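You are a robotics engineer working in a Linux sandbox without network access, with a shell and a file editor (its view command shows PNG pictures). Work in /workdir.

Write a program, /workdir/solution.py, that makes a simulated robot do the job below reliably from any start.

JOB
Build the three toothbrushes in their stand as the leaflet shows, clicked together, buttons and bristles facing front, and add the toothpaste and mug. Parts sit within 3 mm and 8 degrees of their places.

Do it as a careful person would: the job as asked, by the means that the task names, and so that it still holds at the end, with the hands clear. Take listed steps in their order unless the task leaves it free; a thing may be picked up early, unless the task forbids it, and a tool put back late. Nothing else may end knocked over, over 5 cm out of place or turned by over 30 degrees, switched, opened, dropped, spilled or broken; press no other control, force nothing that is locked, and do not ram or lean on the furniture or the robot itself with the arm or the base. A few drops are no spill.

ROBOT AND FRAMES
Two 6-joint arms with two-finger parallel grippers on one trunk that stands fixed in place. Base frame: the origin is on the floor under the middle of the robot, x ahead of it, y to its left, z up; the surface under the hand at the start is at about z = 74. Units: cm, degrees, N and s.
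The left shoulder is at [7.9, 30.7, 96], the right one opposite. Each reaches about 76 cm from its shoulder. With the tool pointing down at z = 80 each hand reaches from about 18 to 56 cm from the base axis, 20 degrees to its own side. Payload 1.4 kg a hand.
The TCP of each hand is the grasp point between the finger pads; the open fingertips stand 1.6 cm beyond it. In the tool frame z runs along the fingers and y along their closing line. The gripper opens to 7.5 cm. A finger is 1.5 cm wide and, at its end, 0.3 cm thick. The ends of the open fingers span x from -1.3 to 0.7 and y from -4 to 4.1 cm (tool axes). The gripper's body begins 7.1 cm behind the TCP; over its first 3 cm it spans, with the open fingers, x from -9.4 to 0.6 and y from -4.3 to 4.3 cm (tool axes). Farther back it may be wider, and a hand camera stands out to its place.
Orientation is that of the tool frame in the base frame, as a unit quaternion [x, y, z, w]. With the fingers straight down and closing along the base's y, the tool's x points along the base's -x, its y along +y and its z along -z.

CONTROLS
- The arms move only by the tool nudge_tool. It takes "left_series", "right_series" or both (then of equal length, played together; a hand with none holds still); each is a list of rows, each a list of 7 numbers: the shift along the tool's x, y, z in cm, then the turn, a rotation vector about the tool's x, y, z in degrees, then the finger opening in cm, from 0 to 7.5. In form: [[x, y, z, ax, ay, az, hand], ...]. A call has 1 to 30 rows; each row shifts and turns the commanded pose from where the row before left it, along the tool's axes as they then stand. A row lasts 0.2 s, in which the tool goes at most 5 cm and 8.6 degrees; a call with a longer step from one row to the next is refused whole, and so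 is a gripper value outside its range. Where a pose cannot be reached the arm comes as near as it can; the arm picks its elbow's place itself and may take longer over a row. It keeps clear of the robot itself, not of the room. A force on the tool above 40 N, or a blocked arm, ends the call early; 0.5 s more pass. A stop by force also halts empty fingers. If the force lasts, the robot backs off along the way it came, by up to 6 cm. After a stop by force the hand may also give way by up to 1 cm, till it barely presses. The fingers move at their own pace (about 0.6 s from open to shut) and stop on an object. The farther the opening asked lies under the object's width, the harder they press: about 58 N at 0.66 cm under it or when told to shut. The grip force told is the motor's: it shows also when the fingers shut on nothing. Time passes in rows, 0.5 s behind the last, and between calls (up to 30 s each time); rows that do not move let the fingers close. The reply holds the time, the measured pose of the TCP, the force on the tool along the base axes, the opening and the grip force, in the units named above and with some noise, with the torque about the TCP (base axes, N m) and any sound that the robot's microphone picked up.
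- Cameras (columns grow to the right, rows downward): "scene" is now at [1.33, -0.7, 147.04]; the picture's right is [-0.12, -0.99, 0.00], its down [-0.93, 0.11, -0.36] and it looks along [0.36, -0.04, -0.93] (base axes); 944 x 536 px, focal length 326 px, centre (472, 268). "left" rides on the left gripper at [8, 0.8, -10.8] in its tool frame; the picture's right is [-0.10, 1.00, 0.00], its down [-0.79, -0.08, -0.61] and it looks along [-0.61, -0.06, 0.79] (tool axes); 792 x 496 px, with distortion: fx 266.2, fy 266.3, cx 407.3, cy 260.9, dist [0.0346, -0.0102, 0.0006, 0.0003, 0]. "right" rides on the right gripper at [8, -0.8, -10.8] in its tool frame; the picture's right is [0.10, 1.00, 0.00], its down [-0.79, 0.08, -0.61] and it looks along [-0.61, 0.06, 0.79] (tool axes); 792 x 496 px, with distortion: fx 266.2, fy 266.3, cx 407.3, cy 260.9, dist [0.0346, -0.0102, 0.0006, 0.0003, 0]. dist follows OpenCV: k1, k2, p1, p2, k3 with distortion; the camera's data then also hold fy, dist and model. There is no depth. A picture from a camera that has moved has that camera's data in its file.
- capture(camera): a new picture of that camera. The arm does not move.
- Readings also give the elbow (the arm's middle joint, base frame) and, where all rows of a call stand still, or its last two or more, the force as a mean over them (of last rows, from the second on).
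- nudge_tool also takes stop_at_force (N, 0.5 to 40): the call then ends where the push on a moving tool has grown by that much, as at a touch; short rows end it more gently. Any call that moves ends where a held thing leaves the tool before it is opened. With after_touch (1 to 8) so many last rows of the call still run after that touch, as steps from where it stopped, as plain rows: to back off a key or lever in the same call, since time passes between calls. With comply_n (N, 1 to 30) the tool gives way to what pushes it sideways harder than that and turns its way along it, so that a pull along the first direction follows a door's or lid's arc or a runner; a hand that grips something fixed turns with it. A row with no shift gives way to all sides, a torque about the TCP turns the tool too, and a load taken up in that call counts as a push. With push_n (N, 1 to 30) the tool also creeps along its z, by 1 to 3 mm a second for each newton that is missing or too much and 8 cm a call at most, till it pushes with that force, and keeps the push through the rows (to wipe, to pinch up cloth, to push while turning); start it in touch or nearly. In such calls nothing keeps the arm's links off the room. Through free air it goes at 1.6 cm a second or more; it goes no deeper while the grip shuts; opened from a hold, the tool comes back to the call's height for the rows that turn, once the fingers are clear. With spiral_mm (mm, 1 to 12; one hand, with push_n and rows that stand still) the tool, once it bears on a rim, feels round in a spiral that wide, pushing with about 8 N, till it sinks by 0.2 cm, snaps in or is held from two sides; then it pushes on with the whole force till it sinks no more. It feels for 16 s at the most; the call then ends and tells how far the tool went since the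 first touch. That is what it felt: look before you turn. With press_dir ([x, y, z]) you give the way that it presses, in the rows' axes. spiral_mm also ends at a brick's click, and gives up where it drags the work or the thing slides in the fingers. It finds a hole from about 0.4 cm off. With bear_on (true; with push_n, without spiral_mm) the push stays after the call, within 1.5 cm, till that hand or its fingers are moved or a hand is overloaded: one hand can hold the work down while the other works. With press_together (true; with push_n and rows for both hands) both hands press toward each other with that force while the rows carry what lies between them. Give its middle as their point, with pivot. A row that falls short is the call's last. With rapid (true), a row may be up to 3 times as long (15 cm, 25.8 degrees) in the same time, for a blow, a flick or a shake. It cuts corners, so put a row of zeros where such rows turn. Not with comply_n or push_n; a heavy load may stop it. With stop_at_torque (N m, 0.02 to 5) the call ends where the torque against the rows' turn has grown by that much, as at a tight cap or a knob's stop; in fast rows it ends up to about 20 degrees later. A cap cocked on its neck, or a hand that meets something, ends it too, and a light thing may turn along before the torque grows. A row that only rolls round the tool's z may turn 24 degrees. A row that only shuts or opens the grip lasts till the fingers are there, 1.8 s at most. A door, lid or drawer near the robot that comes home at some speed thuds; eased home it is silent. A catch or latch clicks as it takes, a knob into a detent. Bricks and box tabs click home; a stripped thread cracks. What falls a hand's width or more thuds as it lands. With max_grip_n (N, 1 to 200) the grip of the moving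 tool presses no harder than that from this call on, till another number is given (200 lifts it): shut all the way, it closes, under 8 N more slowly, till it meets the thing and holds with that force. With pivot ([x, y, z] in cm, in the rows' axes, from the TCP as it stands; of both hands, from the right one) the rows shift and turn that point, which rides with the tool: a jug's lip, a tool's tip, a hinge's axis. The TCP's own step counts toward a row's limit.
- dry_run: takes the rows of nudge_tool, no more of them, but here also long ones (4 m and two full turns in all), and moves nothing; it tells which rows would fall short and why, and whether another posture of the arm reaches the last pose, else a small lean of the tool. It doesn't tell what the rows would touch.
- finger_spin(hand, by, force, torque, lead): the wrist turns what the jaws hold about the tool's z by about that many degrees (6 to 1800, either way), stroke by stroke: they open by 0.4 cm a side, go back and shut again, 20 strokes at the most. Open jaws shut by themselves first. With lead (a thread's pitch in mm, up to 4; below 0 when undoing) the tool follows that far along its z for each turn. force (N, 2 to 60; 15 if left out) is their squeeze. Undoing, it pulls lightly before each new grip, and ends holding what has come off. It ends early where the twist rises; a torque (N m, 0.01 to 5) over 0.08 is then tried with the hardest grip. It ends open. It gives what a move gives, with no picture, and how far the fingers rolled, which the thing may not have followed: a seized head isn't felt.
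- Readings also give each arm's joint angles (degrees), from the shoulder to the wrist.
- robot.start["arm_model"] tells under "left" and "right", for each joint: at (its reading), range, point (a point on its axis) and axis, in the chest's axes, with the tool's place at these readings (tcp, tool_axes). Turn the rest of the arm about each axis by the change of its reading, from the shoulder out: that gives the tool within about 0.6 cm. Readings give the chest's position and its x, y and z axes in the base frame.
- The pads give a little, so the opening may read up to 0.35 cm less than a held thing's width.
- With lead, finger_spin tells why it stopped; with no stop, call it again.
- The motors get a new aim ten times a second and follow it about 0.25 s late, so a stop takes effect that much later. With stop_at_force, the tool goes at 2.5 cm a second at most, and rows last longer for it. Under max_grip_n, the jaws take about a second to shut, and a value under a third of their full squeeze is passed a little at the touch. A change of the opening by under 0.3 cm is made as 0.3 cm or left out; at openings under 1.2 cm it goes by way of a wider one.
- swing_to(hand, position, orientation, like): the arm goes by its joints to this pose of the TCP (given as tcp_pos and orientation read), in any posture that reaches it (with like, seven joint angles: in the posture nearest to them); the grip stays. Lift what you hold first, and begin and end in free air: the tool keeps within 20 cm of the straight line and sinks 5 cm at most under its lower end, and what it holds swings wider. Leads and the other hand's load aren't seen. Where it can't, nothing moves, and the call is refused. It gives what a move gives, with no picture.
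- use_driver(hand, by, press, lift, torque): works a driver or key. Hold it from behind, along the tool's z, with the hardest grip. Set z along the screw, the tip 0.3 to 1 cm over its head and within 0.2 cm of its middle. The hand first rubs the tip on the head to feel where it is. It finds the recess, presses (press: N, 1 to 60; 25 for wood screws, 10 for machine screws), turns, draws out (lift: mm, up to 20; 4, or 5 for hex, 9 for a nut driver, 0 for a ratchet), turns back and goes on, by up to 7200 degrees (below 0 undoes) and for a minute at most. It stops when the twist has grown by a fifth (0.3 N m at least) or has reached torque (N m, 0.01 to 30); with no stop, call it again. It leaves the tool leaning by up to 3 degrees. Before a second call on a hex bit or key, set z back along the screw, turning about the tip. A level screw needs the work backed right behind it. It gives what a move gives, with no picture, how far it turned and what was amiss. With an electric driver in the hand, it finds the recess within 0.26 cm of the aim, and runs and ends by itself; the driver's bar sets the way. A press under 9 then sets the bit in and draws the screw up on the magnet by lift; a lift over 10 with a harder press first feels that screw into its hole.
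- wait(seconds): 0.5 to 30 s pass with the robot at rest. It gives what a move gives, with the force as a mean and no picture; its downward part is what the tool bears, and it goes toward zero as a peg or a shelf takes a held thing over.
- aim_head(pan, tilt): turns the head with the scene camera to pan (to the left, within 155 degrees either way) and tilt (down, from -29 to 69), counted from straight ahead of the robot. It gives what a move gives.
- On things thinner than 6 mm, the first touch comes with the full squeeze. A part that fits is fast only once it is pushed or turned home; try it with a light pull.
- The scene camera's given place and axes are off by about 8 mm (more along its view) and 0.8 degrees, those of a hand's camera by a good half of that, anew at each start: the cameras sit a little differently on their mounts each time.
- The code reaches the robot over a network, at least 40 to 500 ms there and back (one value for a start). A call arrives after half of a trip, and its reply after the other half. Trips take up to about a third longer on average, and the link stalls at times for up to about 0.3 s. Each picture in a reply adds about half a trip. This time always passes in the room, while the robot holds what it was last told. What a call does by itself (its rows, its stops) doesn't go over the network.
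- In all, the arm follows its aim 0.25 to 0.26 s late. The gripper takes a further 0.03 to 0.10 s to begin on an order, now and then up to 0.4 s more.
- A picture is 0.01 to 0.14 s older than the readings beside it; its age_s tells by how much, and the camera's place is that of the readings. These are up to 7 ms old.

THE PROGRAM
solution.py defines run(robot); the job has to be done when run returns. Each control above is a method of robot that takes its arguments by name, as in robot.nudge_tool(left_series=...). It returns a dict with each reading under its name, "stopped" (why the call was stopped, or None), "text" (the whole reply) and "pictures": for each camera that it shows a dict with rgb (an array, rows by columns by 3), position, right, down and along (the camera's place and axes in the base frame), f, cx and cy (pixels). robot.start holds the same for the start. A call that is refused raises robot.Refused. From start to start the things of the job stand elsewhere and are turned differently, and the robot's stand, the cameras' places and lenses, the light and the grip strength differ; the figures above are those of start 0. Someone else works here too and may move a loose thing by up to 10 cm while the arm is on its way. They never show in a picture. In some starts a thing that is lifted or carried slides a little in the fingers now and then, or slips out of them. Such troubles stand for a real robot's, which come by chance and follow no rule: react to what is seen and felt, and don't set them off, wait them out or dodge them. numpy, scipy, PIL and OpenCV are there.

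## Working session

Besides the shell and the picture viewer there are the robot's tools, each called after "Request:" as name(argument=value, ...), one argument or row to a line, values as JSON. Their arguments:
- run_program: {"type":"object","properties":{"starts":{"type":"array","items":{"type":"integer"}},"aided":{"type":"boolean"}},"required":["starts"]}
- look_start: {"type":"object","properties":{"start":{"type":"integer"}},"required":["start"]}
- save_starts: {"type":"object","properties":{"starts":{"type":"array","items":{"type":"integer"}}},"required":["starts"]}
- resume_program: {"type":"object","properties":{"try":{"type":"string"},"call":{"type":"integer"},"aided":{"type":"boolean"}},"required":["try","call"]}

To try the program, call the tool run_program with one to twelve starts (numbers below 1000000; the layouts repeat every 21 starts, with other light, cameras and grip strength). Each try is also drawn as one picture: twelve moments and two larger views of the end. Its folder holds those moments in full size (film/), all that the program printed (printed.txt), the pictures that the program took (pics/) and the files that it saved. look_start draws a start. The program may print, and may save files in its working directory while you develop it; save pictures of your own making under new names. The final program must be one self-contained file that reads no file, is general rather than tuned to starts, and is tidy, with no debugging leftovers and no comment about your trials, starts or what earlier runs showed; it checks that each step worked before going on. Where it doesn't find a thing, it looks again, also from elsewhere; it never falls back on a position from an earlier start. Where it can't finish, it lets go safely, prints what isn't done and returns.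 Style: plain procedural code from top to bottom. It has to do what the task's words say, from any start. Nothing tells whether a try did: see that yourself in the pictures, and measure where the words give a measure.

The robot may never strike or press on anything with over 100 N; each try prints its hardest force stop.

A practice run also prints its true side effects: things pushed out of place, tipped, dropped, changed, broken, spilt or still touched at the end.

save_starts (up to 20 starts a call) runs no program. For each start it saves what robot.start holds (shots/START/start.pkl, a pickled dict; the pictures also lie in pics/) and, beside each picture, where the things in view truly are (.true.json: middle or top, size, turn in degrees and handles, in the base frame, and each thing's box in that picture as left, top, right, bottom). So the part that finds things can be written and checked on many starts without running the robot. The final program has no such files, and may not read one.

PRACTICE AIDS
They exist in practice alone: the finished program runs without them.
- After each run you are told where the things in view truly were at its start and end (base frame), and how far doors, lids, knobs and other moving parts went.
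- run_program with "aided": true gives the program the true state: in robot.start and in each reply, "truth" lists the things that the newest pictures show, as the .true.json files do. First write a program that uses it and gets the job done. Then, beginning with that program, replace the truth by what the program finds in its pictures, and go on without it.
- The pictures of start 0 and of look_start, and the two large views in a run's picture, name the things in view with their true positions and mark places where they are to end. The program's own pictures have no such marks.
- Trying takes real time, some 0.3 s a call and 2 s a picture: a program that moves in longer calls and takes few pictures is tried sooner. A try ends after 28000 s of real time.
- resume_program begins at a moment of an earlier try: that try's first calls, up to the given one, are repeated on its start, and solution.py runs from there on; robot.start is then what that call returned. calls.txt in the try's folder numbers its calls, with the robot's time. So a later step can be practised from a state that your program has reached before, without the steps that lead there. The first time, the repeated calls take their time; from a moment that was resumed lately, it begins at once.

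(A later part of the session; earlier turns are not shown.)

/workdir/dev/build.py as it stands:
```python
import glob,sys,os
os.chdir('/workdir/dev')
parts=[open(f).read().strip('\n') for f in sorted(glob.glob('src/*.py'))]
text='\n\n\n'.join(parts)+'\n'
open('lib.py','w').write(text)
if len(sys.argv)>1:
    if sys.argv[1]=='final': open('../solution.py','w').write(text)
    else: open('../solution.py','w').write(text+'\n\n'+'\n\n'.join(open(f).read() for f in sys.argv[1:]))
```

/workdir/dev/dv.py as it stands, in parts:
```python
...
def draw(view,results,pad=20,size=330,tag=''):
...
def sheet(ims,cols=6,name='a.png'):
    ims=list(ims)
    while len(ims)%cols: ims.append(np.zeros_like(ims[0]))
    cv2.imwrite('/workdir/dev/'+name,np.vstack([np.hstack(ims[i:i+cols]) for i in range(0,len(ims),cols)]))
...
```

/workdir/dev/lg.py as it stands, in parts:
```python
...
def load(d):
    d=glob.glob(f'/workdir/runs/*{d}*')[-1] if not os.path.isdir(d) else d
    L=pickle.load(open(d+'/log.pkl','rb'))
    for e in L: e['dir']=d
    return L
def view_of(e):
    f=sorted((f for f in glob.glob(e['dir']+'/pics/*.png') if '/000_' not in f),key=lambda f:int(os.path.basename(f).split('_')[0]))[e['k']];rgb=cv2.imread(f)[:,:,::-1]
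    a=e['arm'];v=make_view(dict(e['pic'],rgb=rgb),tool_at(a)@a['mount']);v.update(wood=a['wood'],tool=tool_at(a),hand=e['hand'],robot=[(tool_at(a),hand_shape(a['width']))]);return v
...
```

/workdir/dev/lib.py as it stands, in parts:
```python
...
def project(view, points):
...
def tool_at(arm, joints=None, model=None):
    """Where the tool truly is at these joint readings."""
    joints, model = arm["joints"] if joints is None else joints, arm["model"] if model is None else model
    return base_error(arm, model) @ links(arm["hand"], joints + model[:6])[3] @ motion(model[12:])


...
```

```bash
cd /workdir/dev; cat src/80_work.py src/90_run.py; cat hooks.py; cat n2.sh
```

```text
# ---------------------------------------------------------------- taking a part

def pinch_height(held):
    """How far over its foot a part is between the finger pads."""
    return carry(inv(held), [[0, 0, 0.4]])[0, 2]


def shape_in_hand(thing, held):
    """A held part's shape: the tube gives between the fingers."""
    if thing["kind"] != "tube":
        return thing["shape"]
    squeeze = inv(held) @ np.diag([1, TUBE_SQUEEZE, 1, 1]) @ held
    return [solid(carry(squeeze, piece["points"]), piece["colour"]) for piece in thing["shape"]]


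def see_load(world, arm, view):
    """Measures how the part sits in the hand. Returns whether it is still there.

    A part that fits badly may have slid down or swung between the pads; that is believed only as
    far as the picture settles it.
    """
    thing, held = arm["load"]
    if arm["width"] < 0.4:
        return False
    blockers = [*in_the_way(world, view, thing), (view["tool"], shadow_shape(arm["width"]))]
    pose, shape, yaw = view["tool"] @ held, shape_in_hand(thing, held), 1 if thing["kind"] in ("motor", "tube") else 0.01
    frame = pose @ shift([0, 0, pinch_height(held)]) @ spin(2, yaw_of(inv(held) @ spin(2, 90)) - 90)
    best, spread = fit(view, shape, pose, [0.05, 0.15, 0.06, 2, 0.4, yaw], 0.6, blockers, frame), np.array(SLIP_SPREAD)
    for drop, swing in SLIPS * int(best["share"] < 0.88):
        slipped = lifted(frame, -drop) @ spin(1, swing)
        seen = fit(view, shape, slipped @ inv(frame) @ pose, spread, 1.0, blockers, slipped)
        if seen["count"]:
            step, doubt = step_between(frame, seen["pose"] @ inv(pose) @ frame), narrowed(spread, seen)
            seen["share"] -= 0.1 + 0.02 * drop + 0.007 * abs(step[4]) * doubt[4]
            if seen["share"] > best["share"] and doubt[2] < 0.16 and (frame[:3, :3] @ step[:3])[2] < 0.4:
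                best = seen
    if best["share"] > 0.35:
        arm["load"] = (thing, inv(view["tool"]) @ best["pose"])
    return True


def reach_for(world, thing, leg):
    """Brings the open fingers around a part, by sight. Returns the last picture, or None if that failed."""
    arm, expected = leg["arm"], thing["pose"]
    arm["leg"] = leg
    if not travel(world, arm, joints_for(arm, expected @ leg["clear"]), leg["opening"], settle=True):
        return None
    view = look(arm)
    if thing["pegged"]:
        see_board(world, view)
    if not see_part(world, view, thing, 2.0):
        thing["rough"] = True
        relocate(world, view, thing)
        return None
    if norm((thing["pose"] - expected)[:3, 3]) > 2:
        return None
    way = [thing["pose"] @ leg["clear"]]
    for allowed in (1, 1, 1.5, 2.5):
        if not slide(arm, [*way, lifted(thing["pose"], -0.15 * fallen(thing)) @ leg["tool"]]):
            break
        view, way = look(arm), []
        if not see_part(world, view, thing, 0.6) and not see_part(world, view, thing, 1.5):
            break
        miss = step_between(lifted(thing["pose"], -0.15 * fallen(thing)) @ leg["tool"], view["tool"])
        if norm(miss[:3]) < 0.25 * allowed and norm(miss[3:]) < 3 * allowed:
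            return view
    let_go(arm)
    return None


def take(world, thing, leg):
    """Grips a part and lifts it. Returns whether it is in the hand."""
    arm, view = leg["arm"], reach_for(world, thing, leg)
    if view is None:
        return False
    set_fingers(arm, 0, thing["force"])
    if fallen(thing):
        gripped = 0.65 * leg["width"] - 0.2 < arm["width"] < leg["width"] + 0.6
    else:
        gripped = abs(arm["width"] + 0.1 - leg["width"]) < 0.45
    if not gripped:
        thing["rough"] = not thing["pegged"]
        let_go(arm)
        return False
    held = inv(view["tool"]) @ thing["pose"]
    arm["load"] = (thing, shift([0, -carry(held, [[0, 0, pinch_height(held)]])[0, 1], 0]) @ held)
    thing["pegged"] = thing["clicked"] = arm["clicked"] = False
    slide(arm, [lifted(tool_at(arm), LIFT)], 1.0, False)
    if not see_load(world, arm, look(arm)):
        give_up_load(arm)
        return False
    short = LIFT - (tool_at(arm) @ arm["load"][1] - thing["pose"])[2, 3]
    if short > 1.1:
        slide(arm, [lifted(tool_at(arm), short + 0.3)], 1.0, False)
    return True


def let_go(arm):
    """Opens the fingers and draws the hand clear of the part."""
    tool, leg = tool_at(arm), arm["leg"]
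    play(arm, [arm["aim"]] * 3, leg["opening"])
    if arm["adrift"]:
        play(arm, arm["aim"] + tremor(np.linspace(3, 0, 7)))
        arm["lag"] = arm["aim"] - arm["joints"]
    arm["load"] = None
    slide(arm, [tool, tool @ inv(leg["tool"]) @ leg["clear"]], 1.5, False)


def give_up_load(arm):
    """Draws the hand up after a part has slipped out of it; the part has to be found again."""
    arm["load"][0].update(pose=None, last_seen=tool_at(arm)[:3, 3], stalls=0)
    arm["load"] = None
    slide(arm, [lifted(tool_at(arm), 5)], 1.5, False)


# ---------------------------------------------------------------- putting a part in its place

def see_seat(world, arm, view):
    """Where the held part's seat is as a hand's picture shows it, by the stand and the part below; or None."""
    thing, held = arm["load"]
    stand, base, seat = world["stand"], base_of(world, thing), seat_of(world, thing)
    load = (view["tool"] @ held, thing["shape"])
    frame, spread = shift(carry(seat, [[0, 0, thing["rim"] - thing["home"]]])[0]), np.array([0.3, 0.3, 0.2, 0.3, 0.3, 0.4])
    seen = fit(view, stand["shape"], stand["pose"], spread, 1.0, [load, *in_the_way(world, view, thing, stand)], frame)
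    error = np.eye(4)
    if seen["share"] > 0.55:
        error, spread = seen["pose"] @ inv(stand["pose"]), narrowed(spread, seen)
    if base is not None:
        pose = error @ seat_of(world, base)
        below = fit(view, base["shape"], pose, np.hypot(spread, [0.1, 0.1, 0.03, 0.3, 0.3, 1.5]), 0.3 + 2 * spread[:2].max(),
                    [load, *in_the_way(world, view, thing, base)], error @ frame)
        if below["share"] > 0.45:
            return shift(((below["pose"] @ inv(pose) - np.eye(4)) @ error @ frame)[:3, 3]) @ error @ seat
    return error @ seat if seen["share"] > 0.55 else None


def follow_stand(world, arm, view):
    """Looks for a stand that has shifted in a hand's picture, and gives it its new pose."""
    stand, (thing, held) = world["stand"], arm["load"]
    blockers = [(view["tool"] @ held, thing["shape"]), *in_the_way(world, view, thing, stand)]
    seen = fit(view, stand["shape"], stand["pose"], [1.5, 1.5, 0.2, 0.3, 0.3, 3], 3.0, blockers)
    if seen["share"] > 0.6 and seen["count"] > 60:
        move_slab(world, stand, upright([*seen["pose"][:2, 3], TABLE], yaw_of(seen["pose"])))


def foot_over(arm, seat):
    """The held part's foot beside its seat's axis (x, y) and over the table (z)."""
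    thing, held = arm["load"]
    return (inv(seat) @ tool_at(arm) @ held)[:3, 3] + [0, 0, thing["home"]]


def tool_for(arm, seat, height):
    """The tool's pose that has the held part's foot on its seat's axis at a height over the table."""
    thing, held = arm["load"]
    return seat @ shift([0, 0, height - thing["home"]]) @ inv(held)


def can_seat(world, arm, seat):
    """Whether the hand has room to bring the part home as it now sits in the fingers."""
    thing = arm["load"][0]
    joints = joints_for(arm, tool_for(arm, seat, thing["release"])[None])
    gaps = clearance(arm, joints, hand_balls(arm["width"]), others(world, thing, base_of(world, thing), world["stand"]))
    return joint_room(joints)[0] > 0 and gaps.min() > 0


def line_up(world, arm, turn):
    """Brings the held part close over its seat. Returns the seat's pose, or None if that failed."""
    thing, seats = arm["load"][0], []
    for number in range(2):
        view = look(arm)
        if not see_load(world, arm, view):
            return None
        seat = see_seat(world, arm, view)
        if seat is None or norm((seat - seat_of(world, thing))[:2, 3]) > 1.5:
            follow_stand(world, arm, view)
            seat = see_seat(world, arm, view)
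        if seat is None or not can_seat(world, arm, seat_of(world, thing) @ turn):
            return None
        seats.append(seat @ turn)
        if number == 0 and not slide(arm, [tool_for(arm, seats[0], thing["hover"])]):
            return None
    return seats[1] @ motion(0.4 * step_between(seats[1], seats[0]))


def creep(arm, seat):
    """Lowers the held part under a light push for as long as it gives way. Returns where its foot ends."""
    thing = arm["load"][0]
    height = thing["rim"]
    for _ in range(3):
        sink(arm, tool_for(arm, seat, height - 0.3), 1.5)
        before, height = height, foot_over(arm, seat)[2]
        if not thing["rim"] - DEEP < height < before - 0.2 or arm["clicked"] or arm["adrift"]:
            break
    return foot_over(arm, seat)


def press_home(arm, seat):
    """Pushes the held part straight down, harder each time, until it snaps in. Returns whether it did."""
    home, newton = joints_for(arm, tool_for(arm, seat, arm["load"][0]["home"])) + arm["lag"], give(arm, 1)
    play(arm, np.linspace(arm["aim"], home + 3 * newton, 7)[1:])
    for push in PUSHES:
        if not arm["clicked"]:
            forces = np.linspace(3, push, 5)
            play(arm, home + np.outer([*forces, *forces[::-1]], newton), rapid=True)
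    if not arm["adrift"]:
        play(arm, np.linspace(arm["aim"], home, 4)[1:])
    return arm["clicked"]


def try_spot(arm, seat, offset):
    """Lowers the held part at one spot over its seat and, if it goes in there, brings it home. Returns whether it did."""
    thing = arm["load"][0]
    guess = shift(spin(2, yaw_of(tool_at(arm) @ FINGERS_DOWN))[:3, :2] @ offset) @ seat
    way = [lifted(tool_at(arm), thing["hover"] - foot_over(arm, seat)[2]), tool_for(arm, guess, thing["hover"])]
    if not slide(arm, way) or arm["width"] < 0.4:
        return False
    foot = creep(arm, guess)
    beside = norm(foot[:2]) > 0.9 or (thing["kind"] == "head" and foot[2] < thing["rim"] - DEEP)
    if arm["width"] < 0.4 or ((foot[2] > thing["entered"] or beside) and not arm["clicked"]):
        return False
    found = guess @ shift([*foot[:2] / 3, 0])
    if thing["kind"] in PEG_ROWS:
        return press_home(arm, found)
    sink(arm, tool_for(arm, found, thing["release"]), 0.5)
    return foot_over(arm, seat)[2] < thing["release"] + 0.55


def insert(world, thing, leg):
    """Carries the held part to its seat and puts it in. Returns the seat as this arm saw it, or None if that failed."""
    arm = leg["arm"]
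    over = tool_for(arm, seat_of(world, thing) @ leg["goal"], thing["hover"] + 1.3)
    if not travel(world, arm, joints_for(arm, over), settle=True):
        return None
    for offsets in FEELS:
        seat = line_up(world, arm, leg["goal"])
        if seat is None:
            return None
        for offset in offsets:
            if try_spot(arm, seat, offset):
                return seat
            if arm["width"] < 0.4:
                return None
            if arm["adrift"]:
                break
        slide(arm, [lifted(tool_at(arm), thing["hover"] + 1 - foot_over(arm, seat)[2])], 1.0)
        if arm["adrift"]:
            anchor(arm)
    return None


def set_down(world, arm, spot):
    """Lowers the held part onto the table. Returns whether it got there."""
    thing = arm["load"][0]
    arrived = travel(world, arm, joints_for(arm, lifted(spot, 2.0) @ inv(arm["load"][1])), settle=True)
    if not arrived or not see_load(world, arm, look(arm)):
        return False
    held = arm["load"][1]
    slide(arm, [lifted(spot, 0.6) @ inv(held)])
    sink(arm, lifted(spot, -0.25) @ inv(held))
    pose, was_down = tool_at(arm) @ held, fallen(thing)
    if tilt_of(spot) > 45:
        thing.update(pose=pose, rough=True)
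    else:
        thing.update(pose=upright([*pose[:2, 3], TABLE], yaw_of(pose)), yaw_doubt=180 if was_down else 2)
    return arm["width"] > 0.4


def put_aside(world, arm):
    """Sets the held part down on a free spot that the hand reaches with its present grip, or else where it came from."""
    thing, leg = arm["load"][0], arm["leg"]
    for _ in range(3):
        tool, spots = inv(arm["load"][1]), free_spots(world, thing, fallen(thing))
        grip = dict(tool=tool[None], clear=(tool @ inv(leg["tool"]) @ leg["clear"])[None], opening=np.array([leg["opening"]]))
        costs = grip_costs(world, thing, spots, grip, LIFT)[:, list(SIDE).index(arm["hand"]), 0]
        costs += norm(spots[:, :3, 3] - tool_at(arm)[:3, 3], axis=1) / 20
        spot = spots[costs.argmin()] if np.isfinite(costs).any() else thing["pose"]
        if set_down(world, arm, spot) or arm["width"] < 0.4:
            return
        thing["misses"].append((arm["hand"], spot @ tool))


def sits_right(world, thing):
    """Whether a part is all the way down in its seat, rightly turned, and has clicked if it has to."""
    step = step_between(seat_of(world, thing), thing["pose"])
    turned = thing["kind"] == "tube" and (thing["yaw_doubt"] > 6 or abs(wrap(step[5], 180)) > 5.5)
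    return at_seat(world, thing) and (thing["clicked"] if thing["kind"] in PEG_ROWS else step[2] < 0.5 and not turned)


def see_home(world, arm, thing, error):
    """Checks by sight that a part that was let go in its seat has come to rest there.

    error is how far off this arm saw the seat.
    """
    view = look(arm)
    view.update(pose=inv(error) @ view["pose"], robot=[(inv(error) @ pose, shape) for pose, shape in view["robot"]])
    thing["yaw_doubt"] = 4
    there = in_sleeve(world, view, thing) if thing["kind"] == "battery" else see_part(world, view, thing, 0.8)
    thing["rough"] = not there
    return there and sits_right(world, thing)


def do_leg(world, thing, leg):
    """Takes a part and brings it to its seat or to a spot on the table. Returns whether that got anywhere."""
    arm, start = leg["arm"], thing["pose"]
    make_room(world, arm)
    if not take(world, thing, leg):
        thing["misses"].append((arm["hand"], start @ leg["tool"]))
        return False
    survey(world)
    goal = seat_of(world, thing) @ leg["goal"] if leg["to_seat"] else leg["goal"]
    seat = insert(world, thing, leg) if leg["to_seat"] else None
    done = seat is not None if leg["to_seat"] else set_down(world, arm, goal)
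    if not done and arm["width"] > 0.4:
        thing["misses"].append((arm["hand"], goal @ leg["tool"]))
        put_aside(world, arm)
    if not done and arm["width"] < 0.4:
        give_up_load(arm)
        return True
    let_go(arm)
    if seat is not None:
        thing.update(pose=seat_of(world, thing) @ leg["goal"], clicked=arm["clicked"])
        thing["placed"] = thing["clicked"] or see_home(world, arm, thing, seat @ inv(thing["pose"]))
    return done
# ---------------------------------------------------------------- the job

def next_part(world):
    """The part to work on: one that is lost or has fallen, or else one of the leaflet's earliest open step."""
    todo = [thing for thing in world["parts"]
            if not thing["placed"] and thing["tries"] < MOST_TRIES and thing["stalls"] < MOST_STALLS]
    upset = [thing for thing in todo if thing["pose"] is None or thing["rough"] or fallen(thing)]
    for thing in upset:
        if thing["stalls"] < 2:
            return thing
    for kinds in STEPS:
        due = [thing for thing in todo if thing["kind"] in kinds and (base_of(world, thing) or dict(placed=True))["placed"]]
        due = [thing for thing in due if thing["stalls"] == min(other["stalls"] for other in due)]
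        if due:
            return next((thing for thing in due if any(thing is other for other in upset)), None) or best_order(world, due)[1][0]
    return None


def work_on(world, thing):
    """Does what a part needs next: finding, a closer look or a carry. Returns whether that got anywhere."""
    if thing["pose"] is None:
        return search(world, thing)
    if thing["rough"]:
        return inspect(world, thing)
    if thing["kind"] in TURN_PERIOD and thing["yaw_doubt"] >= 6 and not fallen(thing):
        return find_turn(world, thing)
    if sits_right(world, thing):
        thing["placed"] = True
        return True
    leg = plan_leg(world, thing)
    return leg is not None and do_leg(world, thing, leg)


def get_ready(world):
    """Clears the head's view, finds the things and measures the arms. Returns whether the job can begin."""
    for arm in world["arms"]:
        glide(arm, [PARKED[arm["hand"]]])
    for pan, tilt in ((0, 55), (0, 63), (20, 55), (-20, 55)):
        world["robot"].aim_head(pan=pan, tilt=tilt)
        if first_survey(world, scene_view(world)):
            break
    else:
        return False
    for arm in world["arms"]:
        calibrate(world, arm)
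        make_room(world)
    return any(arm["ready"] for arm in world["arms"])


def work_through(world):
    """Works on one part after another. A step that breaks off counts as one that got nowhere."""
    while True:
        survey(world)
        thing = next_part(world)
        if thing is None:
            return
        thing["tries"] += 1
        try:
            thing["stalls"] += not work_on(world, thing)
        except (world["robot"].Refused, ValueError) as trouble:
            print(f"A step with the {name_of(thing)} broke off: {trouble}")
            thing["stalls"] += 1
            for arm in world["arms"]:
                if arm["load"]:
                    put_aside(world, arm)
                    let_go(arm)


def name_of(thing):
    return f"{thing.get('hole', '')} {thing['kind']}".strip()


def run(robot):
    """Does the job, and then goes over it once more with the arms out of the head's view."""
    world = new_world(robot)
    ready = get_ready(world)
    for _ in range(2 * ready):
        work_through(world)
        make_room(world)
    left = [name_of(thing) for thing in world["parts"] if not thing["placed"]]
    print("Not in place: " + ", ".join(left) if left else "All parts are in place.")
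# ---- development hooks
NAMES={'sleeve':'battery sleeve','battery':'toothbrush battery','motor':'motor unit','head':'brush head','tube':'toothpaste tube','mug':'tooth mug'}
TS=[None]
def tr(kind,p):
    T=TRUTH[0] or [];s=[t for t in T if t['name']=='toothbrush stand'];c=[t for t in T if t['name']==NAMES[kind]]
    if s: TS[0]=upright([*s[0]['centre'][:2],74],s[0]['yaw'])
    if not c or TS[0] is None or p is None: return ''
    S=W[0]['stand']['pose'];p=TS[0]@inv(upright([*S[:2,3],74],yaw_of(S)))@p;mid=carry(p,[[0,0,SIZES[kind][2]/2]])[0]
    t=min(c,key=lambda t:norm(t['centre']-mid))
    return f"|true {t['centre']-mid} z{t['foot_top_z'][0]} t{t['tilt']}"+(f" y{wrap(t['yaw']-yaw_of(p),TURN_PERIOD[kind]):.0f}" if kind in TURN_PERIOD else '')
def nm(t): return t['kind']+'.'+t.get('hole',t['colour'])[0]
def sh(k=1): return ' '.join(f"{f['share']:.2f}" for f in LOG[-1]['fits'][-k:])
def hook(name,after=None,before=None):
    f=globals()[name]
    def g(*a,**k):
        b=before(*a) if before else None;r=f(*a,**k)
        if after: after(r,b,*a)
        return r
    globals()[name]=g
R=lambda:W[0]['robot']
def _dl(w,t,l):
    T=l['tool'];P=t['pose']@T
    note('==',nm(t),l['arm']['hand'],'head',round(yaw_of(P@FINGERS_DOWN)),'pitch',round(np.degrees(np.arcsin(-P[2,0]))),f"cost {l['cost']:.1f}",
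      f"FALLEN rel {tilt_of(T@FINGERS_DOWN):.0f} level {T[2,3]:.1f} open {l['opening']:.1f}" if fallen(t) else '','' if l['to_seat'] else f"relay {l['goal'][:2,3]} tilt {tilt_of(l['goal']):.0f}",'call',R().n)
hook('do_leg',lambda r,b,w,t,l:note('  END',r,'placed',t['placed']),_dl)
def _wo(w,t): CUR[0]=[k for k,x in enumerate(w['things']) if x is t][0]
hook('work_on',lambda r,b,w,t:r or note('  STALL',nm(t),t['stalls']+1),_wo)
def ps(t): return None if t['pose'] is None else f"{middle_of(t)} tilt {tilt_of(t['pose']):.0f} to {np.degrees(np.arctan2(*t['pose'][1::-1,2])):.0f}"
hook('inspect',lambda r,b,w,t:note('  INSPECT',R().n,nm(t),r,ps(t),tr(t['kind'],t['pose'])))
hook('see_turn',lambda r,b,w,v,t:note('  turn',R().n,nm(t),r and f"doubt {r[1]:.1f} "+tr(t['kind'],upright(t['pose'][:3,3],r[0]))))
hook('find_turn',lambda r,b,w,t:note('  TURN',R().n,nm(t),f"doubt {t['yaw_doubt']:.1f}",tr(t['kind'],t['pose'])))
hook('see_home',lambda r,b,w,a,t,e:note('  home' if r else '  NOT HOME',R().n))
hook('follow_stand',lambda r,b,w,a,v:note('  FOLLOW STAND',step_between(b,w['stand']['pose'])),lambda w,a,v:w['stand']['pose'])
hook('see_part',lambda r,b,w,v,t,s:note('  see',R().n,r,sh(3),np.r_[(t['pose']-b)[:3,3],step_between(b,t['pose'])[5]],tr(t['kind'],t['pose'])),lambda w,v,t,s:t['pose'])
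hook('see_board',lambda r,b,w,v:note('  board',sh(),step_between(b,w['board']['pose'])[[0,1,5]]),lambda w,v:w['board']['pose'])
def _sl(r,h,w,a,v):
    t,n=a['load']
    if not r: return note('  LOAD GONE',R().n,a['width']) 
    F=upright([0,0,0],yaw_of(v['tool']@FINGERS_DOWN))[:3,:3].T
    note('  load',R().n,'w',a['width'],sh(11),'foot',F@(v['tool']@n-v['tool']@h)[:3,3],'rot',F@(v['tool']@h)[:3,:3]@step_between(h,n)[3:],tr(t['kind'],v['tool']@n))
hook('see_load',_sl,lambda w,a,v:a['load'][1])
hook('see_seat',lambda r,b,w,a,v:note('  seat',sh(1+(base_of(w,a['load'][0]) is not None)),None if r is None else f"base {(r-seat_of(w,a['load'][0]))[:2,3]} foot {foot_over(a,r)-[0,0,a['load'][0]['rim']]}"),lambda w,a,v:w['stand']['pose'])
def _sk(r,b,a,t,*s):
    F=upright([0,0,0],yaw_of(t@FINGERS_DOWN))[:3,:3].T;th=a['load'][0];S=seat_of(W[0],th)
    rel=lambda T:F@((T@a['load'][1])[:3,3]-S[:3,3])+[0,0,th['home']-th['rim']]
    if norm(rel(t)[:2])>3: return note('  SINK',R().n,'short',(tool_at(a)-t)[:3,3])
    x=''
    if PEEK and th['kind']=='head':
        q=a['joints'];look(a);a['joints']=q
        x=[(k['name'][:5],k['centre'],k['foot_top_z'][0],k['tilt'],k['yaw']) for k in TRUTH[0] or [] if k['name'] in ('motor unit','brush head') and norm(np.array(k['centre'][:2])-S[:2,3])<2.5]
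    note('  SINK',R().n,*s,'aim',rel(t),'from',rel(b),'end',rel(tool_at(a)),x)
PEEK=False;FINAL=True
hook('sink',_sk,lambda a,*_:tool_at(a))
hook('press_home',lambda r,b,a,s:note('  PRESS',r,'calls',R().n-b,'foot',foot_over(a,s)),lambda a,s:R().n)
hook('relocate',lambda r,b,w,v,t,*_:note('  RELOCATE',R().n,nm(t),r,ps(t),tr(t['kind'],t['pose'])))
hook('gone',lambda r,b,w,v,t,*_:r and note('  GONE',R().n,nm(t)))
hook('search',None,lambda w,t:note('  SEARCH',nm(t)))
hook('take',lambda r,b,w,t,l:r or note('  TAKE FAILED width',l['arm']['width']))
hook('calibrate',lambda r,b,w,a:note('calibrated',a['hand'],a['ready'],len(a['sights']),R().n))
_run2=run
def run(robot):
    _run2(robot)
    if TRUTH[0] and FINAL:
        r=robot.capture(camera='scene');TRUTH[0]=r['truth']
        for t in W[0]['parts']: note('FINAL',nm(t),t['placed'],tr(t['kind'],seat_of(W[0],t)))
hook('set_fingers',lambda r,b,a,*_:note('  grip',R().n,a['width'],R().last[a['hand']+'_grip_force']))

hook('route',lambda r,b,w,a,g,o,k:(a['load'] or r[1].min()<1 or k>4) and note('  route' if k<4 and r[1].min()>.3 else '  ROUTE',R().n,k,'top',round(tool_at(a,r[0])[:,2,3].max()-74,1),'gaps',r[1][[0,r[1].argmin(),-1]]))
hook('can_seat',lambda r,b,*a:r or note('  CANNOT SEAT'))
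hook('in_sleeve',lambda r,b,*a:note('  in sleeve',r,sh(2)))
hook('put_aside',None,lambda *a:note('  PUT ASIDE'))
#!/bin/bash
for d in /workdir/runs/$1*; do echo "--- $(basename $d)"; awk '/^==/{h=$0;next} /TEXT.*snap.\]/{next} /TEXT|GONE|RELOC|FAILED|SEARCH|real|None|DROP|INSP|TURN|STALL|NOT HOME|FOLLOW|Error|ROUTE|CANNOT|ASIDE|PRESS False|broke/{if(h!="")print h; h=""; print}' $d/notes.txt | cut -c1-${2:-140} | head -${3:-25}; done
```

```bash
cd /workdir/runs; ls | tail -15; for d in 029*; do grep -B1 -A2 "NOT HOME" $d/notes.txt | cut -c1-170; done; cat /workdir/dev/log.py; cat /workdir/dev/lg.py; cat /workdir/dev/t50.py
```

```text
026_start79
026_start80
026_start81
027_start73
028_start45
029_start75
029_start77
029_start78
029_start81
029_start82
029_start83
029_start84
029_start85
029_start86
029_start87
  see 105 False 0.73 0.71 0.71 [0. 0. 0. 0.] |true [-0.11 -0.04  0.  ] z74.8 t0
  NOT HOME 105
  END True placed False
  INSPECT 110 sleeve.o True [46.43  9.41 77.2 ] tilt 0 to 0 |true [-0.1  -0.03  0.  ] z74.8 t0
  see 100 False 0.71 0.71 0.72 [ 0.  0.  0. -0.] |true [0. 0. 0.] z74.8 t0
  NOT HOME 100
  END True placed False
  INSPECT 106 sleeve.o True [47.25 11.75 77.2 ] tilt 0 to 0 |true [ 0.05 -0.23  0.  ] z74.8 t0
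  see 59 False 0.65 0.65 0.66 [0. 0. 0. 0.] |true [-0.04  0.07  0.  ] z74.8 t0
  NOT HOME 59
  END True placed False
  INSPECT 65 sleeve.t True [45.78 11.43 77.2 ] tilt 0 to 0 |true [ 0.   -0.08  0.  ] z74.8 t0
  see 102 False 0.83 0.84 0.80 [ 0.  0.  0. -0.] |true [ 0.02 -0.09  0.  ] z74.8 t0
  NOT HOME 102
  END True placed False
  INSPECT 107 sleeve.o True [ 45.27 -15.62  77.2 ] tilt 0 to 0 |true [-0.   -0.14  0.  ] z74.8 t0
  see 59 False 0.18 0.24 0.20 [0. 0. 0. 0.] |true [-0.09  0.04  0.  ] z74.8 t0
  NOT HOME 59
  END True placed False
  route 62 3.5 top 27.3 gaps [5.37 0.93 4.94]
# ---- development logging
import pickle as _pk, time as _tm, sys as _sys, traceback as _tb
np.set_printoptions(precision=2,suppress=True,linewidth=200)
LOG=[];CUR=[None];TRUTH=[None];_F=open('notes.txt','w');_T0=_tm.time()
def note(*a): print(*a,file=_F,flush=True)
class Spy:
    def __init__(s,r): s.r=r;s.start=r.start;s.Refused=r.Refused;s.n=0;s.k=-1
    def __getattr__(s,k):
        f=getattr(s.r,k)
        def g(**kw):
            r=f(**kw);s.n+=1
            if k=='capture':
                s.k+=1;TRUTH[0]=r.get('truth');s.pic=r['pictures'][kw['camera']]
                if kw['camera']=='scene' and not hasattr(s,'saved') and TRUTH[0]: s.saved=1;_pk.dump(dict(pic=s.pic,truth=TRUTH[0]),open('scene.pkl','wb'))
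            else:
                s.last=r
                extra=[l for l in r['text'].split('\n') if l and not l.startswith(('t:','stops so far','left_','right_','chest','head','left joints','right joints'))]
                if extra or r['stopped']: note('   #',s.n,'TEXT',str(extra)[:170])
            return r
        return g
_look=look
def look(arm):
    q=arm['joints'];v=_look(arm);R=arm['robot'];fr=_sys._getframe(1)
    LOG.append(dict(n=R.n,k=R.k,where=fr.f_code.co_name if fr.f_code.co_name!='look_at' else fr.f_back.f_code.co_name,hand=arm['hand'],pic={k:x for k,x in R.pic.items() if k!='rgb'},truth=TRUTH[0],read=q,
       arm={k:arm[k] for k in('hand','joints','aim','lag','width','opening','mount','told_mount','model','doubt','wood')},extra=dict(table=W[0].get('table'),scene_error=W[0]['scene_error'],state=[(t['pegged'],t['yaw_doubt'],t['rough']) for t in W[0]['things']],cur=CUR[0]),load=arm['load'] and (arm['load'][0]['kind'],arm['load'][0]['colour'],arm['load'][1].copy()),
       things=[(t['kind'],t['colour'],None if t['pose'] is None else t['pose'].copy(),t['placed']) for t in W[0]['things']],fits=[]))
    v['n']=R.n;return v
_fit=fit
def fit(view,shape,pose,spread,search=0.0,blockers=(),frame=None):
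    r=_fit(view,shape,pose,spread,search,blockers,frame)
    if LOG and view.get('n')==LOG[-1]['n'] and len(LOG[-1]['fits'])<16: LOG[-1]['fits'].append(dict(by=_sys._getframe(1).f_code.co_name,prior=pose,**{k:r[k] for k in('pose','share','count','found','blur') if k in r},**({'line':dict(pixels=r['line']['pixels'].astype(np.float32))} if 'line' in r else {})))
    return r
W=[None];_nw=new_world
def new_world(robot): W[0]=_nw(robot);return W[0]
_run=run
def run(robot):
    try: _run(Spy(robot))
    except Exception: note(_tb.format_exc());print(_tb.format_exc()[-600:])
    finally:
        note('real',round(_tm.time()-_T0),'cpu',round(_tm.process_time()));_pk.dump(LOG,open('log.pkl','wb'));_pk.dump(SCENES,open('scenes.pkl','wb'))
_sv=scene_view;SCENES=[]
def scene_view(world):
    v=_sv(world);R=world['robot']
    SCENES.append(dict(n=R.n,k=R.k,view={k:x for k,x in v.items() if k not in('rgb','robot')},arms=[{k:a[k] for k in('hand','joints','model')} for a in world['arms']],truth=TRUTH[0],
       things=[(t['kind'],t['colour'],None if t['pose'] is None else t['pose'].copy(),t['placed']) for t in world['things']]))
    return v
from dv import *
import os
def load(d):
    d=glob.glob(f'/workdir/runs/*{d}*')[-1] if not os.path.isdir(d) else d
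    L=pickle.load(open(d+'/log.pkl','rb'))
    for e in L: e['dir']=d
    return L
def view_of(e):
    f=sorted((f for f in glob.glob(e['dir']+'/pics/*.png') if '/000_' not in f),key=lambda f:int(os.path.basename(f).split('_')[0]))[e['k']];rgb=cv2.imread(f)[:,:,::-1]
    a=e['arm'];v=make_view(dict(e['pic'],rgb=rgb),tool_at(a)@a['mount']);v.update(wood=a['wood'],tool=tool_at(a),hand=e['hand'],robot=[(tool_at(a),hand_shape(a['width']))]);return v
def show(es,cols=6,size=330,pick=lambda e:e['fits'],pad=15):
    sheet([draw(view_of(e),pick(e),pad,size,f"{e['n']} {e['where']} "+' '.join(f"{f['share']:.2f}" for f in pick(e))) for e in es],cols)
def world_of(e):
    parts=[new_thing(k,"green" if k=="battery" else c)|dict(hole=c) for k in ("sleeve","battery","motor","head") for c in BRUSH_HOLES]+[new_thing("mug","yellow"),new_thing("tube","blue")]
    fixed=dict(stand=new_thing("stand","white"),board=new_thing("board","grey"),block=new_thing("block","grey"),leaflet=new_thing("leaflet","white"))
    w=dict(fixed,parts=parts,things=[*fixed.values(),*parts],table=e['extra']['table'],scene_error=e['extra']['scene_error'])
    for t,(k,c,p,placed),s in zip(w['things'],e['things'],e['extra']['state']): t.update(pose=p,placed=placed,pegged=s[0],yaw_doubt=s[1],rough=len(s)>2 and s[2])
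    return w
from lg import *
# t50.py run call call ... : whole hand pictures, small
L=load(sys.argv[1]);ims=[]
for n in map(int,sys.argv[2:]):
    e=min(L,key=lambda e:abs(e['n']-n));im=np.ascontiguousarray(view_of(e)['rgb'][:,:,::-1].astype(np.uint8))
    im=cv2.resize(im[:330,130:680],None,fx=.9,fy=.9,interpolation=cv2.INTER_AREA);cv2.putText(im,f"{e['n']} {e['where']}",(3,13),0,.45,(255,255,0),1);ims.append(im)
sheet(ims,3)
```

```bash
cd /workdir/dev; python3 build.py >/dev/null; cat > t70.py <<'E'
from lg import *
import re
es=[]
for d in sorted(glob.glob('/workdir/runs/029*')):
    L=load(d)
    for n in re.findall(r'NOT HOME (\d+)',open(d+'/notes.txt').read()):
        e=[e for e in L if e['n']==int(n)][0];es.append(e)
        print(d[-7:],n,[(round(f['share'],2),(f['pose']-f['prior'])[:3,3].round(2)) for f in e['fits']])
sheet([draw(view_of(e),e['fits'][:1],25,330,f"{e['n']}") for e in es],5)
E
python3 t70.py
```

```text
start75 105 [(np.float64(0.73), array([ 0.06,  0.09, -0.06])), (np.float64(0.71), array([ 0.06,  0.09, -0.06])), (np.float64(0.71), array([ 0.02,  0.11, -0.  ]))]
start78 100 [(np.float64(0.71), array([ 0.07,  0.06, -0.02])), (np.float64(0.71), array([ 0.07,  0.06, -0.02])), (np.float64(0.72), array([ 0.06,  0.07, -0.  ]))]
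start81 59 [(np.float64(0.65), array([ 0.02,  0.06, -0.03])), (np.float64(0.65), array([ 0.02,  0.06, -0.03])), (np.float64(0.66), array([ 0.01,  0.07, -0.  ]))]
start84 102 [(np.float64(0.83), array([ 0.13, -0.06, -0.09])), (np.float64(0.84), array([ 0.13, -0.06, -0.09])), (np.float64(0.8), array([ 0.03, -0.08, -0.  ]))]
start86 59 [(np.float64(0.18), array([ 0.14, -0.02, -0.05])), (np.float64(0.24), array([-0.46,  0.27, -0.41])), (np.float64(0.2), array([-0.96,  0.68, -0.02]))]
```

View /workdir/dev/a.png

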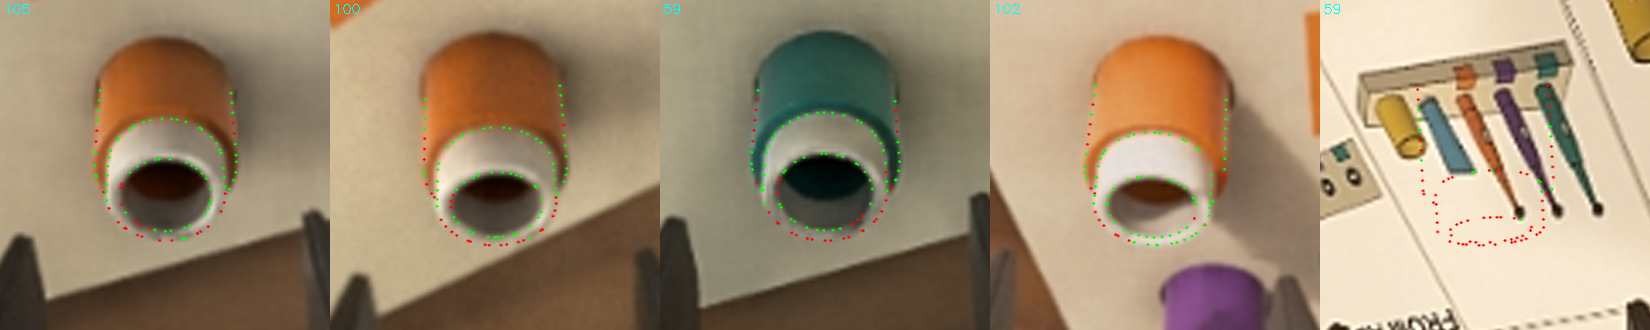

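```bash
cd /workdir/dev; sed -n 1,32p ../runs/029_start86/notes.txt | cut -c1-220; sed -n 48,64p ../runs/029_start86/calls.txt | cut -c1-200; python3 t50.py 029_start86 52 59 63
```

```text
calibrated left True 7 18
calibrated right True 7 33
  INSPECT 39 mug.y True [60.24 20.67 78.25] tilt 0 to 0 |true [ 0.09 -0.01 -0.05] z74.0 t0
== sleeve.p left head 8 pitch 50 cost 2.6   call 40
  see 42 True 0.96 0.96 0.92 [0.18 0.32 0.1  0.  ] |true [ 0.08 -0.08 -0.1 ] z74.0 t0
  see 44 True 0.87 0.87 0.87 [ 0.16  0.05 -0.08  0.  ] |true [-0.07 -0.12 -0.02] z74.0 t0
  grip 45 2.24 52.5
  load 47 w 2.24 0.90 foot [ 0.01  0.02 -0.  ] rot [ 0.21 -0.06 -0.  ] |true [ 0.02 -0.23 -0.09] z76.6 t1
  route 48 3.5 top 11.6 gaps [2.21 1.62 1.62]
  load 50 w 2.24 0.89 foot [0.   0.   0.02] rot [ 0.15  0.01 -0.  ] |true [-0.47  0.19 -0.28] z77.8 t2
  seat 0.99 base [ 0.58 -0.17] foot [-0.09 -0.66  1.14]
  load 52 w 2.24 0.92 foot [ 0.01 -0.    0.  ] rot [-0.11 -0.04  0.  ] |true [-0.94  0.49 -0.36] z77.1 t2
  seat 0.96 base [ 1.03 -0.47] foot [-0.14 -0.86  0.36]
  SINK 54 1.5 aim [ 0.77  0.31 -0.02] from [0.43 0.17 0.9 ] end [ 0.61  0.14 -0.2 ] 
  SINK 55 1.5 aim [ 0.78  0.31 -0.5 ] from [ 0.61  0.14 -0.2 ] end [ 0.18  0.18 -2.51] 
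  SINK 56 0.5 aim [ 0.58  0.27 -1.32] from [ 0.18  0.18 -2.51] end [ 0.56  0.21 -2.27] 
  see 59 False 0.18 0.24 0.20 [0. 0. 0. 0.] |true [-0.09  0.04  0.  ] z74.8 t0
  NOT HOME 59
  END True placed False
  route 62 3.5 top 27.3 gaps [5.37 0.93 4.94]
  INSPECT 69 sleeve.p True [68.93  3.36 77.2 ] tilt 0 to 0 |true [ 0.21 -0.14  0.  ] z74.8 t0
== sleeve.t left head -42 pitch 50 cost 2.3   call 70
  see 72 True 0.98 0.98 0.97 [0.15 0.09 0.08 0.  ] |true [ 0.06  0.01 -0.08] z74.0 t0
  see 74 True 0.93 0.93 0.85 [-0.04 -0.09 -0.09  0.  ] |true [0.11 0.09 0.01] z74.0 t0
  grip 75 2.24 51.5
  load 77 w 2.24 1.00 foot [ 0.   -0.02 -0.  ] rot [-0.18  0.04  0.  ] |true [ 0.01  0.04 -0.03] z76.5 t1
  route 78 3.5 top 12.0 gaps [2.05 1.62 1.62]
  load 80 w 2.24 0.91 foot [ 0.    0.02 -0.01] rot [ 0.17 -0.05 -0.  ] |true [-0.12 -0.18 -0.15] z79.0 t0
  seat 0.98 base [0.15 0.12] foot [0.16 0.02 2.18]
  load 82 w 2.24 0.87 0.96 0.97 0.52 0.57 0.96 0.91 0.99 0.88 0.67 0.74 foot [-0.    0.01  0.04] rot [ 0.2   0.17 -0.  ] |true [-0.05 -0.1  -0.26] z77.2 t1
  seat 0.97 base [0.12 0.02] foot [-0.08  0.02  0.45]
  SINK 84 1.5 aim [ 0.02  0.09 -0.11] from [-0.12  0.22  0.79] end [-0.17  0.2  -0.83] 
48 108.8 s capture
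49 115.0 s nudge_tool
50 115.0 s capture
51 118.4 s nudge_tool
52 118.5 s capture
53 121.9 s nudge_tool
54 125.7 s nudge_tool
55 128.9 s nudge_tool
56 132.6 s nudge_tool
57 134.0 s nudge_tool
58 136.2 s nudge_tool
59 136.2 s capture
60 136.4 s capture
61 143.2 s nudge_tool
62 144.0 s nudge_tool
63 150.6 s nudge_tool
64 152.1 s nudge_tool
```

View /workdir/dev/a.png

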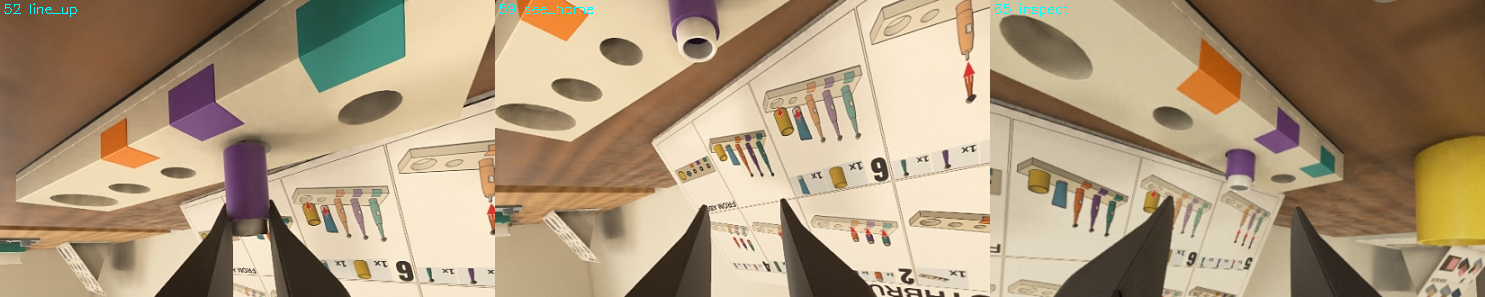

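```bash
cd /workdir/dev; cat > t71.py <<'E'
from lg import *
np.set_printoptions(precision=2,suppress=True,linewidth=200)
L=load('029_start86')
for e in L:
    if 48<=e['n']<=66:
        a=e['arm'];print(e['n'],e['where'],'read',e['read'],'cam',a['joints'],'aim',a['aim'],'lag',a['lag']);print('   tool',tool_at(a)[:3,3],'told cam',e['pic']['position'],e['pic']['along'],'age',e['pic'].get('age_s'),'model cam',(tool_at(a)@a['mount'])[:3,3])
print(L[-1]['arm']['hand'],[e['arm']['model'] for e in L if e['n']==59])
E
python3 t71.py; ls ../runs/029_start86/ ../runs/029_start86/pics | head -40; grep -n "TEXT" ../runs/029_start86/notes.txt | cut -c1-250 | head
```

```text
50 line_up read [-20.65  76.26  27.76  26.87 -16.53 -15.6 ] cam [-20.67  77.95  24.33  28.63 -16.52 -15.62] aim [-20.76  74.67  29.47  25.67 -16.48 -15.56] lag [-0.1  -1.59  1.71 -1.19  0.05  0.04]
   tool [68.94  3.49 82.27] told cam [59.13 12.33 84.11] [ 0.69 -0.73 -0.02] age 0.046 model cam [60.04 12.63 83.82]
52 line_up read [-20.64  79.73  22.61  28.39 -16.71 -15.42] cam [-20.68  83.99  13.76  33.03 -16.7  -15.41] aim [-20.7   78.92  22.32  27.43 -16.72 -15.62] lag [-0.08 -1.2   0.71 -1.08  0.02 -0.08]
   tool [69.21  3.3  81.55] told cam [59.44 12.13 83.35] [ 0.69 -0.73 -0.02] age 0.043 model cam [60.32 12.45 83.06]
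59 see_home read [-19.41  65.07  48.3   17.19 -17.58 -16.49] cam [-19.45  65.84  46.9   18.01 -17.59 -16.44] aim [-19.33  63.75  48.87  16.38 -17.79 -17.  ] lag [-0.05  0.76 -3.42  0.99 -0.08 -0.06]
   tool [67.55  5.22 83.09] told cam [57.74 14.12 84.81] [ 0.69 -0.73 -0.02] age 0.016 model cam [58.67 14.38 84.53]
65 inspect read [26.7  65.76 44.19 24.82  4.17  0.92] cam [26.72 65.9  43.83 25.05  4.11  0.97] aim [26.73 66.25 44.23 24.57  4.24  0.94] lag [0. 0. 0. 0. 0. 0.]
   tool [64.17  0.2  83.68] told cam [52.58 -7.23 85.95] [ 0.82  0.56 -0.12] age 0.019 model cam [52.98 -6.72 86.07]
right [array([ 0.03,  1.35, -0.28,  2.58, -0.49,  1.89,  1.42,  0.65, -0.25,  0.08, -1.2 ,  0.  ,  0.21, -0.03,  0.06, -0.12,  0.24, -0.03])]
../runs/029_start86/:
calls.txt
film
film.png
log.pkl
notes.txt
pics
printed.txt
scenes.pkl
solution.py

../runs/029_start86/pics:
000_left.json
000_left.png
000_right.json
000_right.png
000_scene.json
000_scene.png
005_scene.json
005_scene.png
008_left.json
008_left.png
010_left.json
010_left.png
013_left.json
013_left.png
015_left.json
015_left.png
018_left.json
018_left.png
020_left.json
020_left.png
023_left.json
023_left.png
028_right.json
028_right.png
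030_right.json
030_right.png
033_right.json
033_right.png
118:   # 205 TEXT ['heard: snap', 'stopped in row 8 (left hand): the arm was blocked; the commanded pose is now the measured one']
134:   # 229 TEXT ['stopped in row 8 (right hand): the arm was blocked; the commanded pose is now the measured one']
135:   # 230 TEXT ['heard: snap', 'stopped in row 6 (right hand): the arm was blocked; the commanded pose is now the measured one']
152:   # 255 TEXT ['heard: snap']
170:   # 281 TEXT ['heard: snap', 'stopped in row 8 (left hand): the arm was blocked; the commanded pose is now the measured one']
172:   # 282 TEXT ["left hand out of reach, approached as far as the arm can: row 1 (row 1: the arm can't take that pose from this posture; short by 0.0 cm and 4.0 degrees)"]
188:   # 306 TEXT ['heard: snap', 'stopped in row 8 (left hand): the arm was blocked; the commanded pose is now the measured one']
190:   # 307 TEXT ["left hand out of reach, approached as far as the arm can: row 1 (row 1: the arm can't take that pose from this posture; short by 0.0 cm and 3.0 degrees)"]
215:   # 344 TEXT ['stopped in row 7 (left hand): the arm was blocked; the commanded pose is now the measured one']
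216:   # 345 TEXT ['heard: snap', 'stopped in row 6 (left hand): the arm was blocked; the commanded pose is now the measured one']
```

```bash
cd /workdir/runs/029_start86/pics; ls | grep png | sed -n 18,40p | tr '\n' ' '; cat 059_left.json; echo; cat 052_left.json; cd /workdir/dev; python3 - <<'E'
from lg import *
L=load('029_start86')
print([(e['n'],e['k']) for e in L if 40<e['n']<75])
E
```

```text
043_right.png 046_scene.png 048_left.png 051_left.png 052_scene.png 055_left.png 057_left.png 061_left.png 062_scene.png 065_left.png 067_left.png 077_left.png 078_scene.png 085_right.png 090_left.png 091_scene.png 093_left.png 096_left.png 099_left.png 100_scene.png 102_left.png 104_left.png 113_left.png 
[(42, 19), (44, 20), (47, 21), (50, 23), (52, 24), (59, 25), (65, 27), (69, 28), (72, 30), (74, 31)]cat: 059_left.json: No such file or directory
cat: 052_left.json: No such file or directory
```

```bash
cd /workdir/runs/029_start86/pics; cat 077_left.json | tr -d ' \n' | cut -c1-600; echo; cat 067_left.json | tr -d ' \n'| cut -c1-600; cd /workdir/dev; python3 - <<'E'
from lg import *
L=load('029_start86')
e=[e for e in L if e['n']==59][0]
print(e['pic'])
print([ (t['name'],t['centre']) for t in e['truth']])
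v=view_of(e);print(project(v,np.array([[68.9,3.3,78.8]])))
E
```

```text
{"position":[57.74,14.12,84.81],"right":[0.7255,0.6808,0.1011],"down":[-0.0627,-0.0809,0.9947],"along":[0.6854,-0.7279,-0.016],"f":266.2,"cx":407.3,"cy":260.9,"fy":266.3,"dist":[0.0346,-0.0102,0.0006,0.0003,0],"model":"radial","age_s":0.016}

{"position":[59.44,12.13,83.35],"right":[0.7252,0.6818,0.096],"down":[-0.0561,-0.0803,0.9952],"along":[0.6863,-0.7271,-0.02],"f":266.2,"cx":407.3,"cy":260.9,"fy":266.3,"dist":[0.0346,-0.0102,0.0006,0.0003,0],"model":"radial","age_s":0.043}
{'position': array([57.74, 14.12, 84.81]), 'right': array([0.73, 0.68, 0.1 ]), 'down': array([-0.06, -0.08,  0.99]), 'along': array([ 0.69, -0.73, -0.02]), 'f': 266.2, 'cx': 407.3, 'cy': 260.9, 'fy': 266.3, 'dist': array([ 0.03, -0.01,  0.  ,  0.  ,  0.  ]), 'model': 'radial', 'age_s': 0.016}
[('toothbrush stand', [66.7, -3.8, 75.4]), ('battery sleeve', [41.2, -0.6, 76.4]), ('toothbrush battery', [54.6, -1.7, 76.5]), ('battery sleeve', [68.5, 3.2, 77.2]), ('toothbrush battery', [47.8, 22.1, 76.5]), ('battery sleeve', [46.6, 4.8, 76.4]), ('toothbrush battery', [53.3, 7.2, 76.5]), ('toothpaste tube', [38.7, 35.7, 80.3]), ('tooth mug', [59.6, 20.5, 78.2]), ('motor unit', [49.7, -21.8, 80.0]), ('brush head', [40.9, -25.8, 78.5]), ('motor unit', [47.7, -28.0, 80.0]), ('brush head', [44.9, -13.4, 78.5]), ('motor unit', [51.8, -15.7, 80.0]), ('brush head', [42.9, -19.6, 78.5]), ('leaflet', [88.2, -2.9, 87.3])]
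[[395.23 177.22]]
```

View /workdir/runs/029_start86/pics/077_left.png

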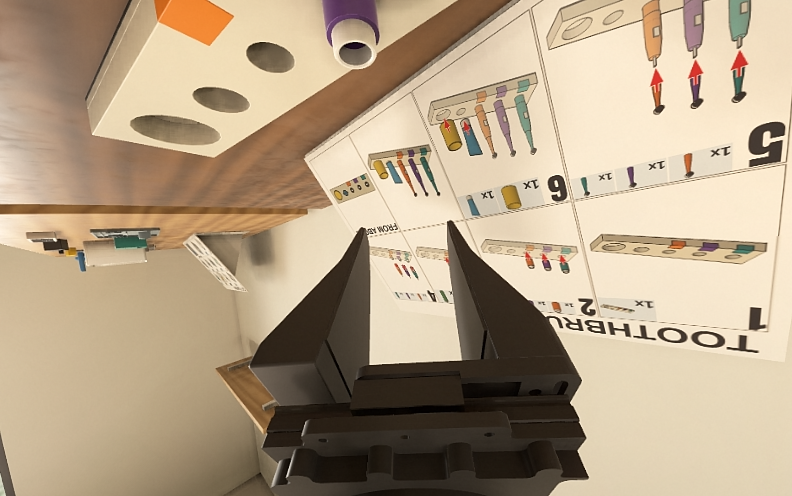

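```bash
cd /workdir; cp solution.py dev/keep_solution.py; cat > solution.py <<'E'
import numpy as np, cv2
def run(robot):
    s=robot.start
    print({k:v for k,v in s.items() if k.startswith('left')})
    ims=[]
    for k in range(2):
        r=robot.capture(camera='left');p=r['pictures']['left'];print(p['position'],p['along'],p.get('age_s'));ims.append(p['rgb'][:,:,::-1])
        robot.wait(seconds=1)
    r=robot.capture(camera='scene')
    cv2.imwrite('two.png',np.hstack(ims));cv2.imwrite('sc.png',r['pictures']['scene']['rgb'][:,:,::-1])
E
sed -n 1,3p runs/029_start86/calls.txt; sed -n 56,62p runs/029_start86/calls.txt
```

```text
1 3.5 s nudge_tool
2 6.5 s nudge_tool
3 7.5 s aim_head
56 132.6 s nudge_tool
57 134.0 s nudge_tool
58 136.2 s nudge_tool
59 136.2 s capture
60 136.4 s capture
61 143.2 s nudge_tool
62 144.0 s nudge_tool
```

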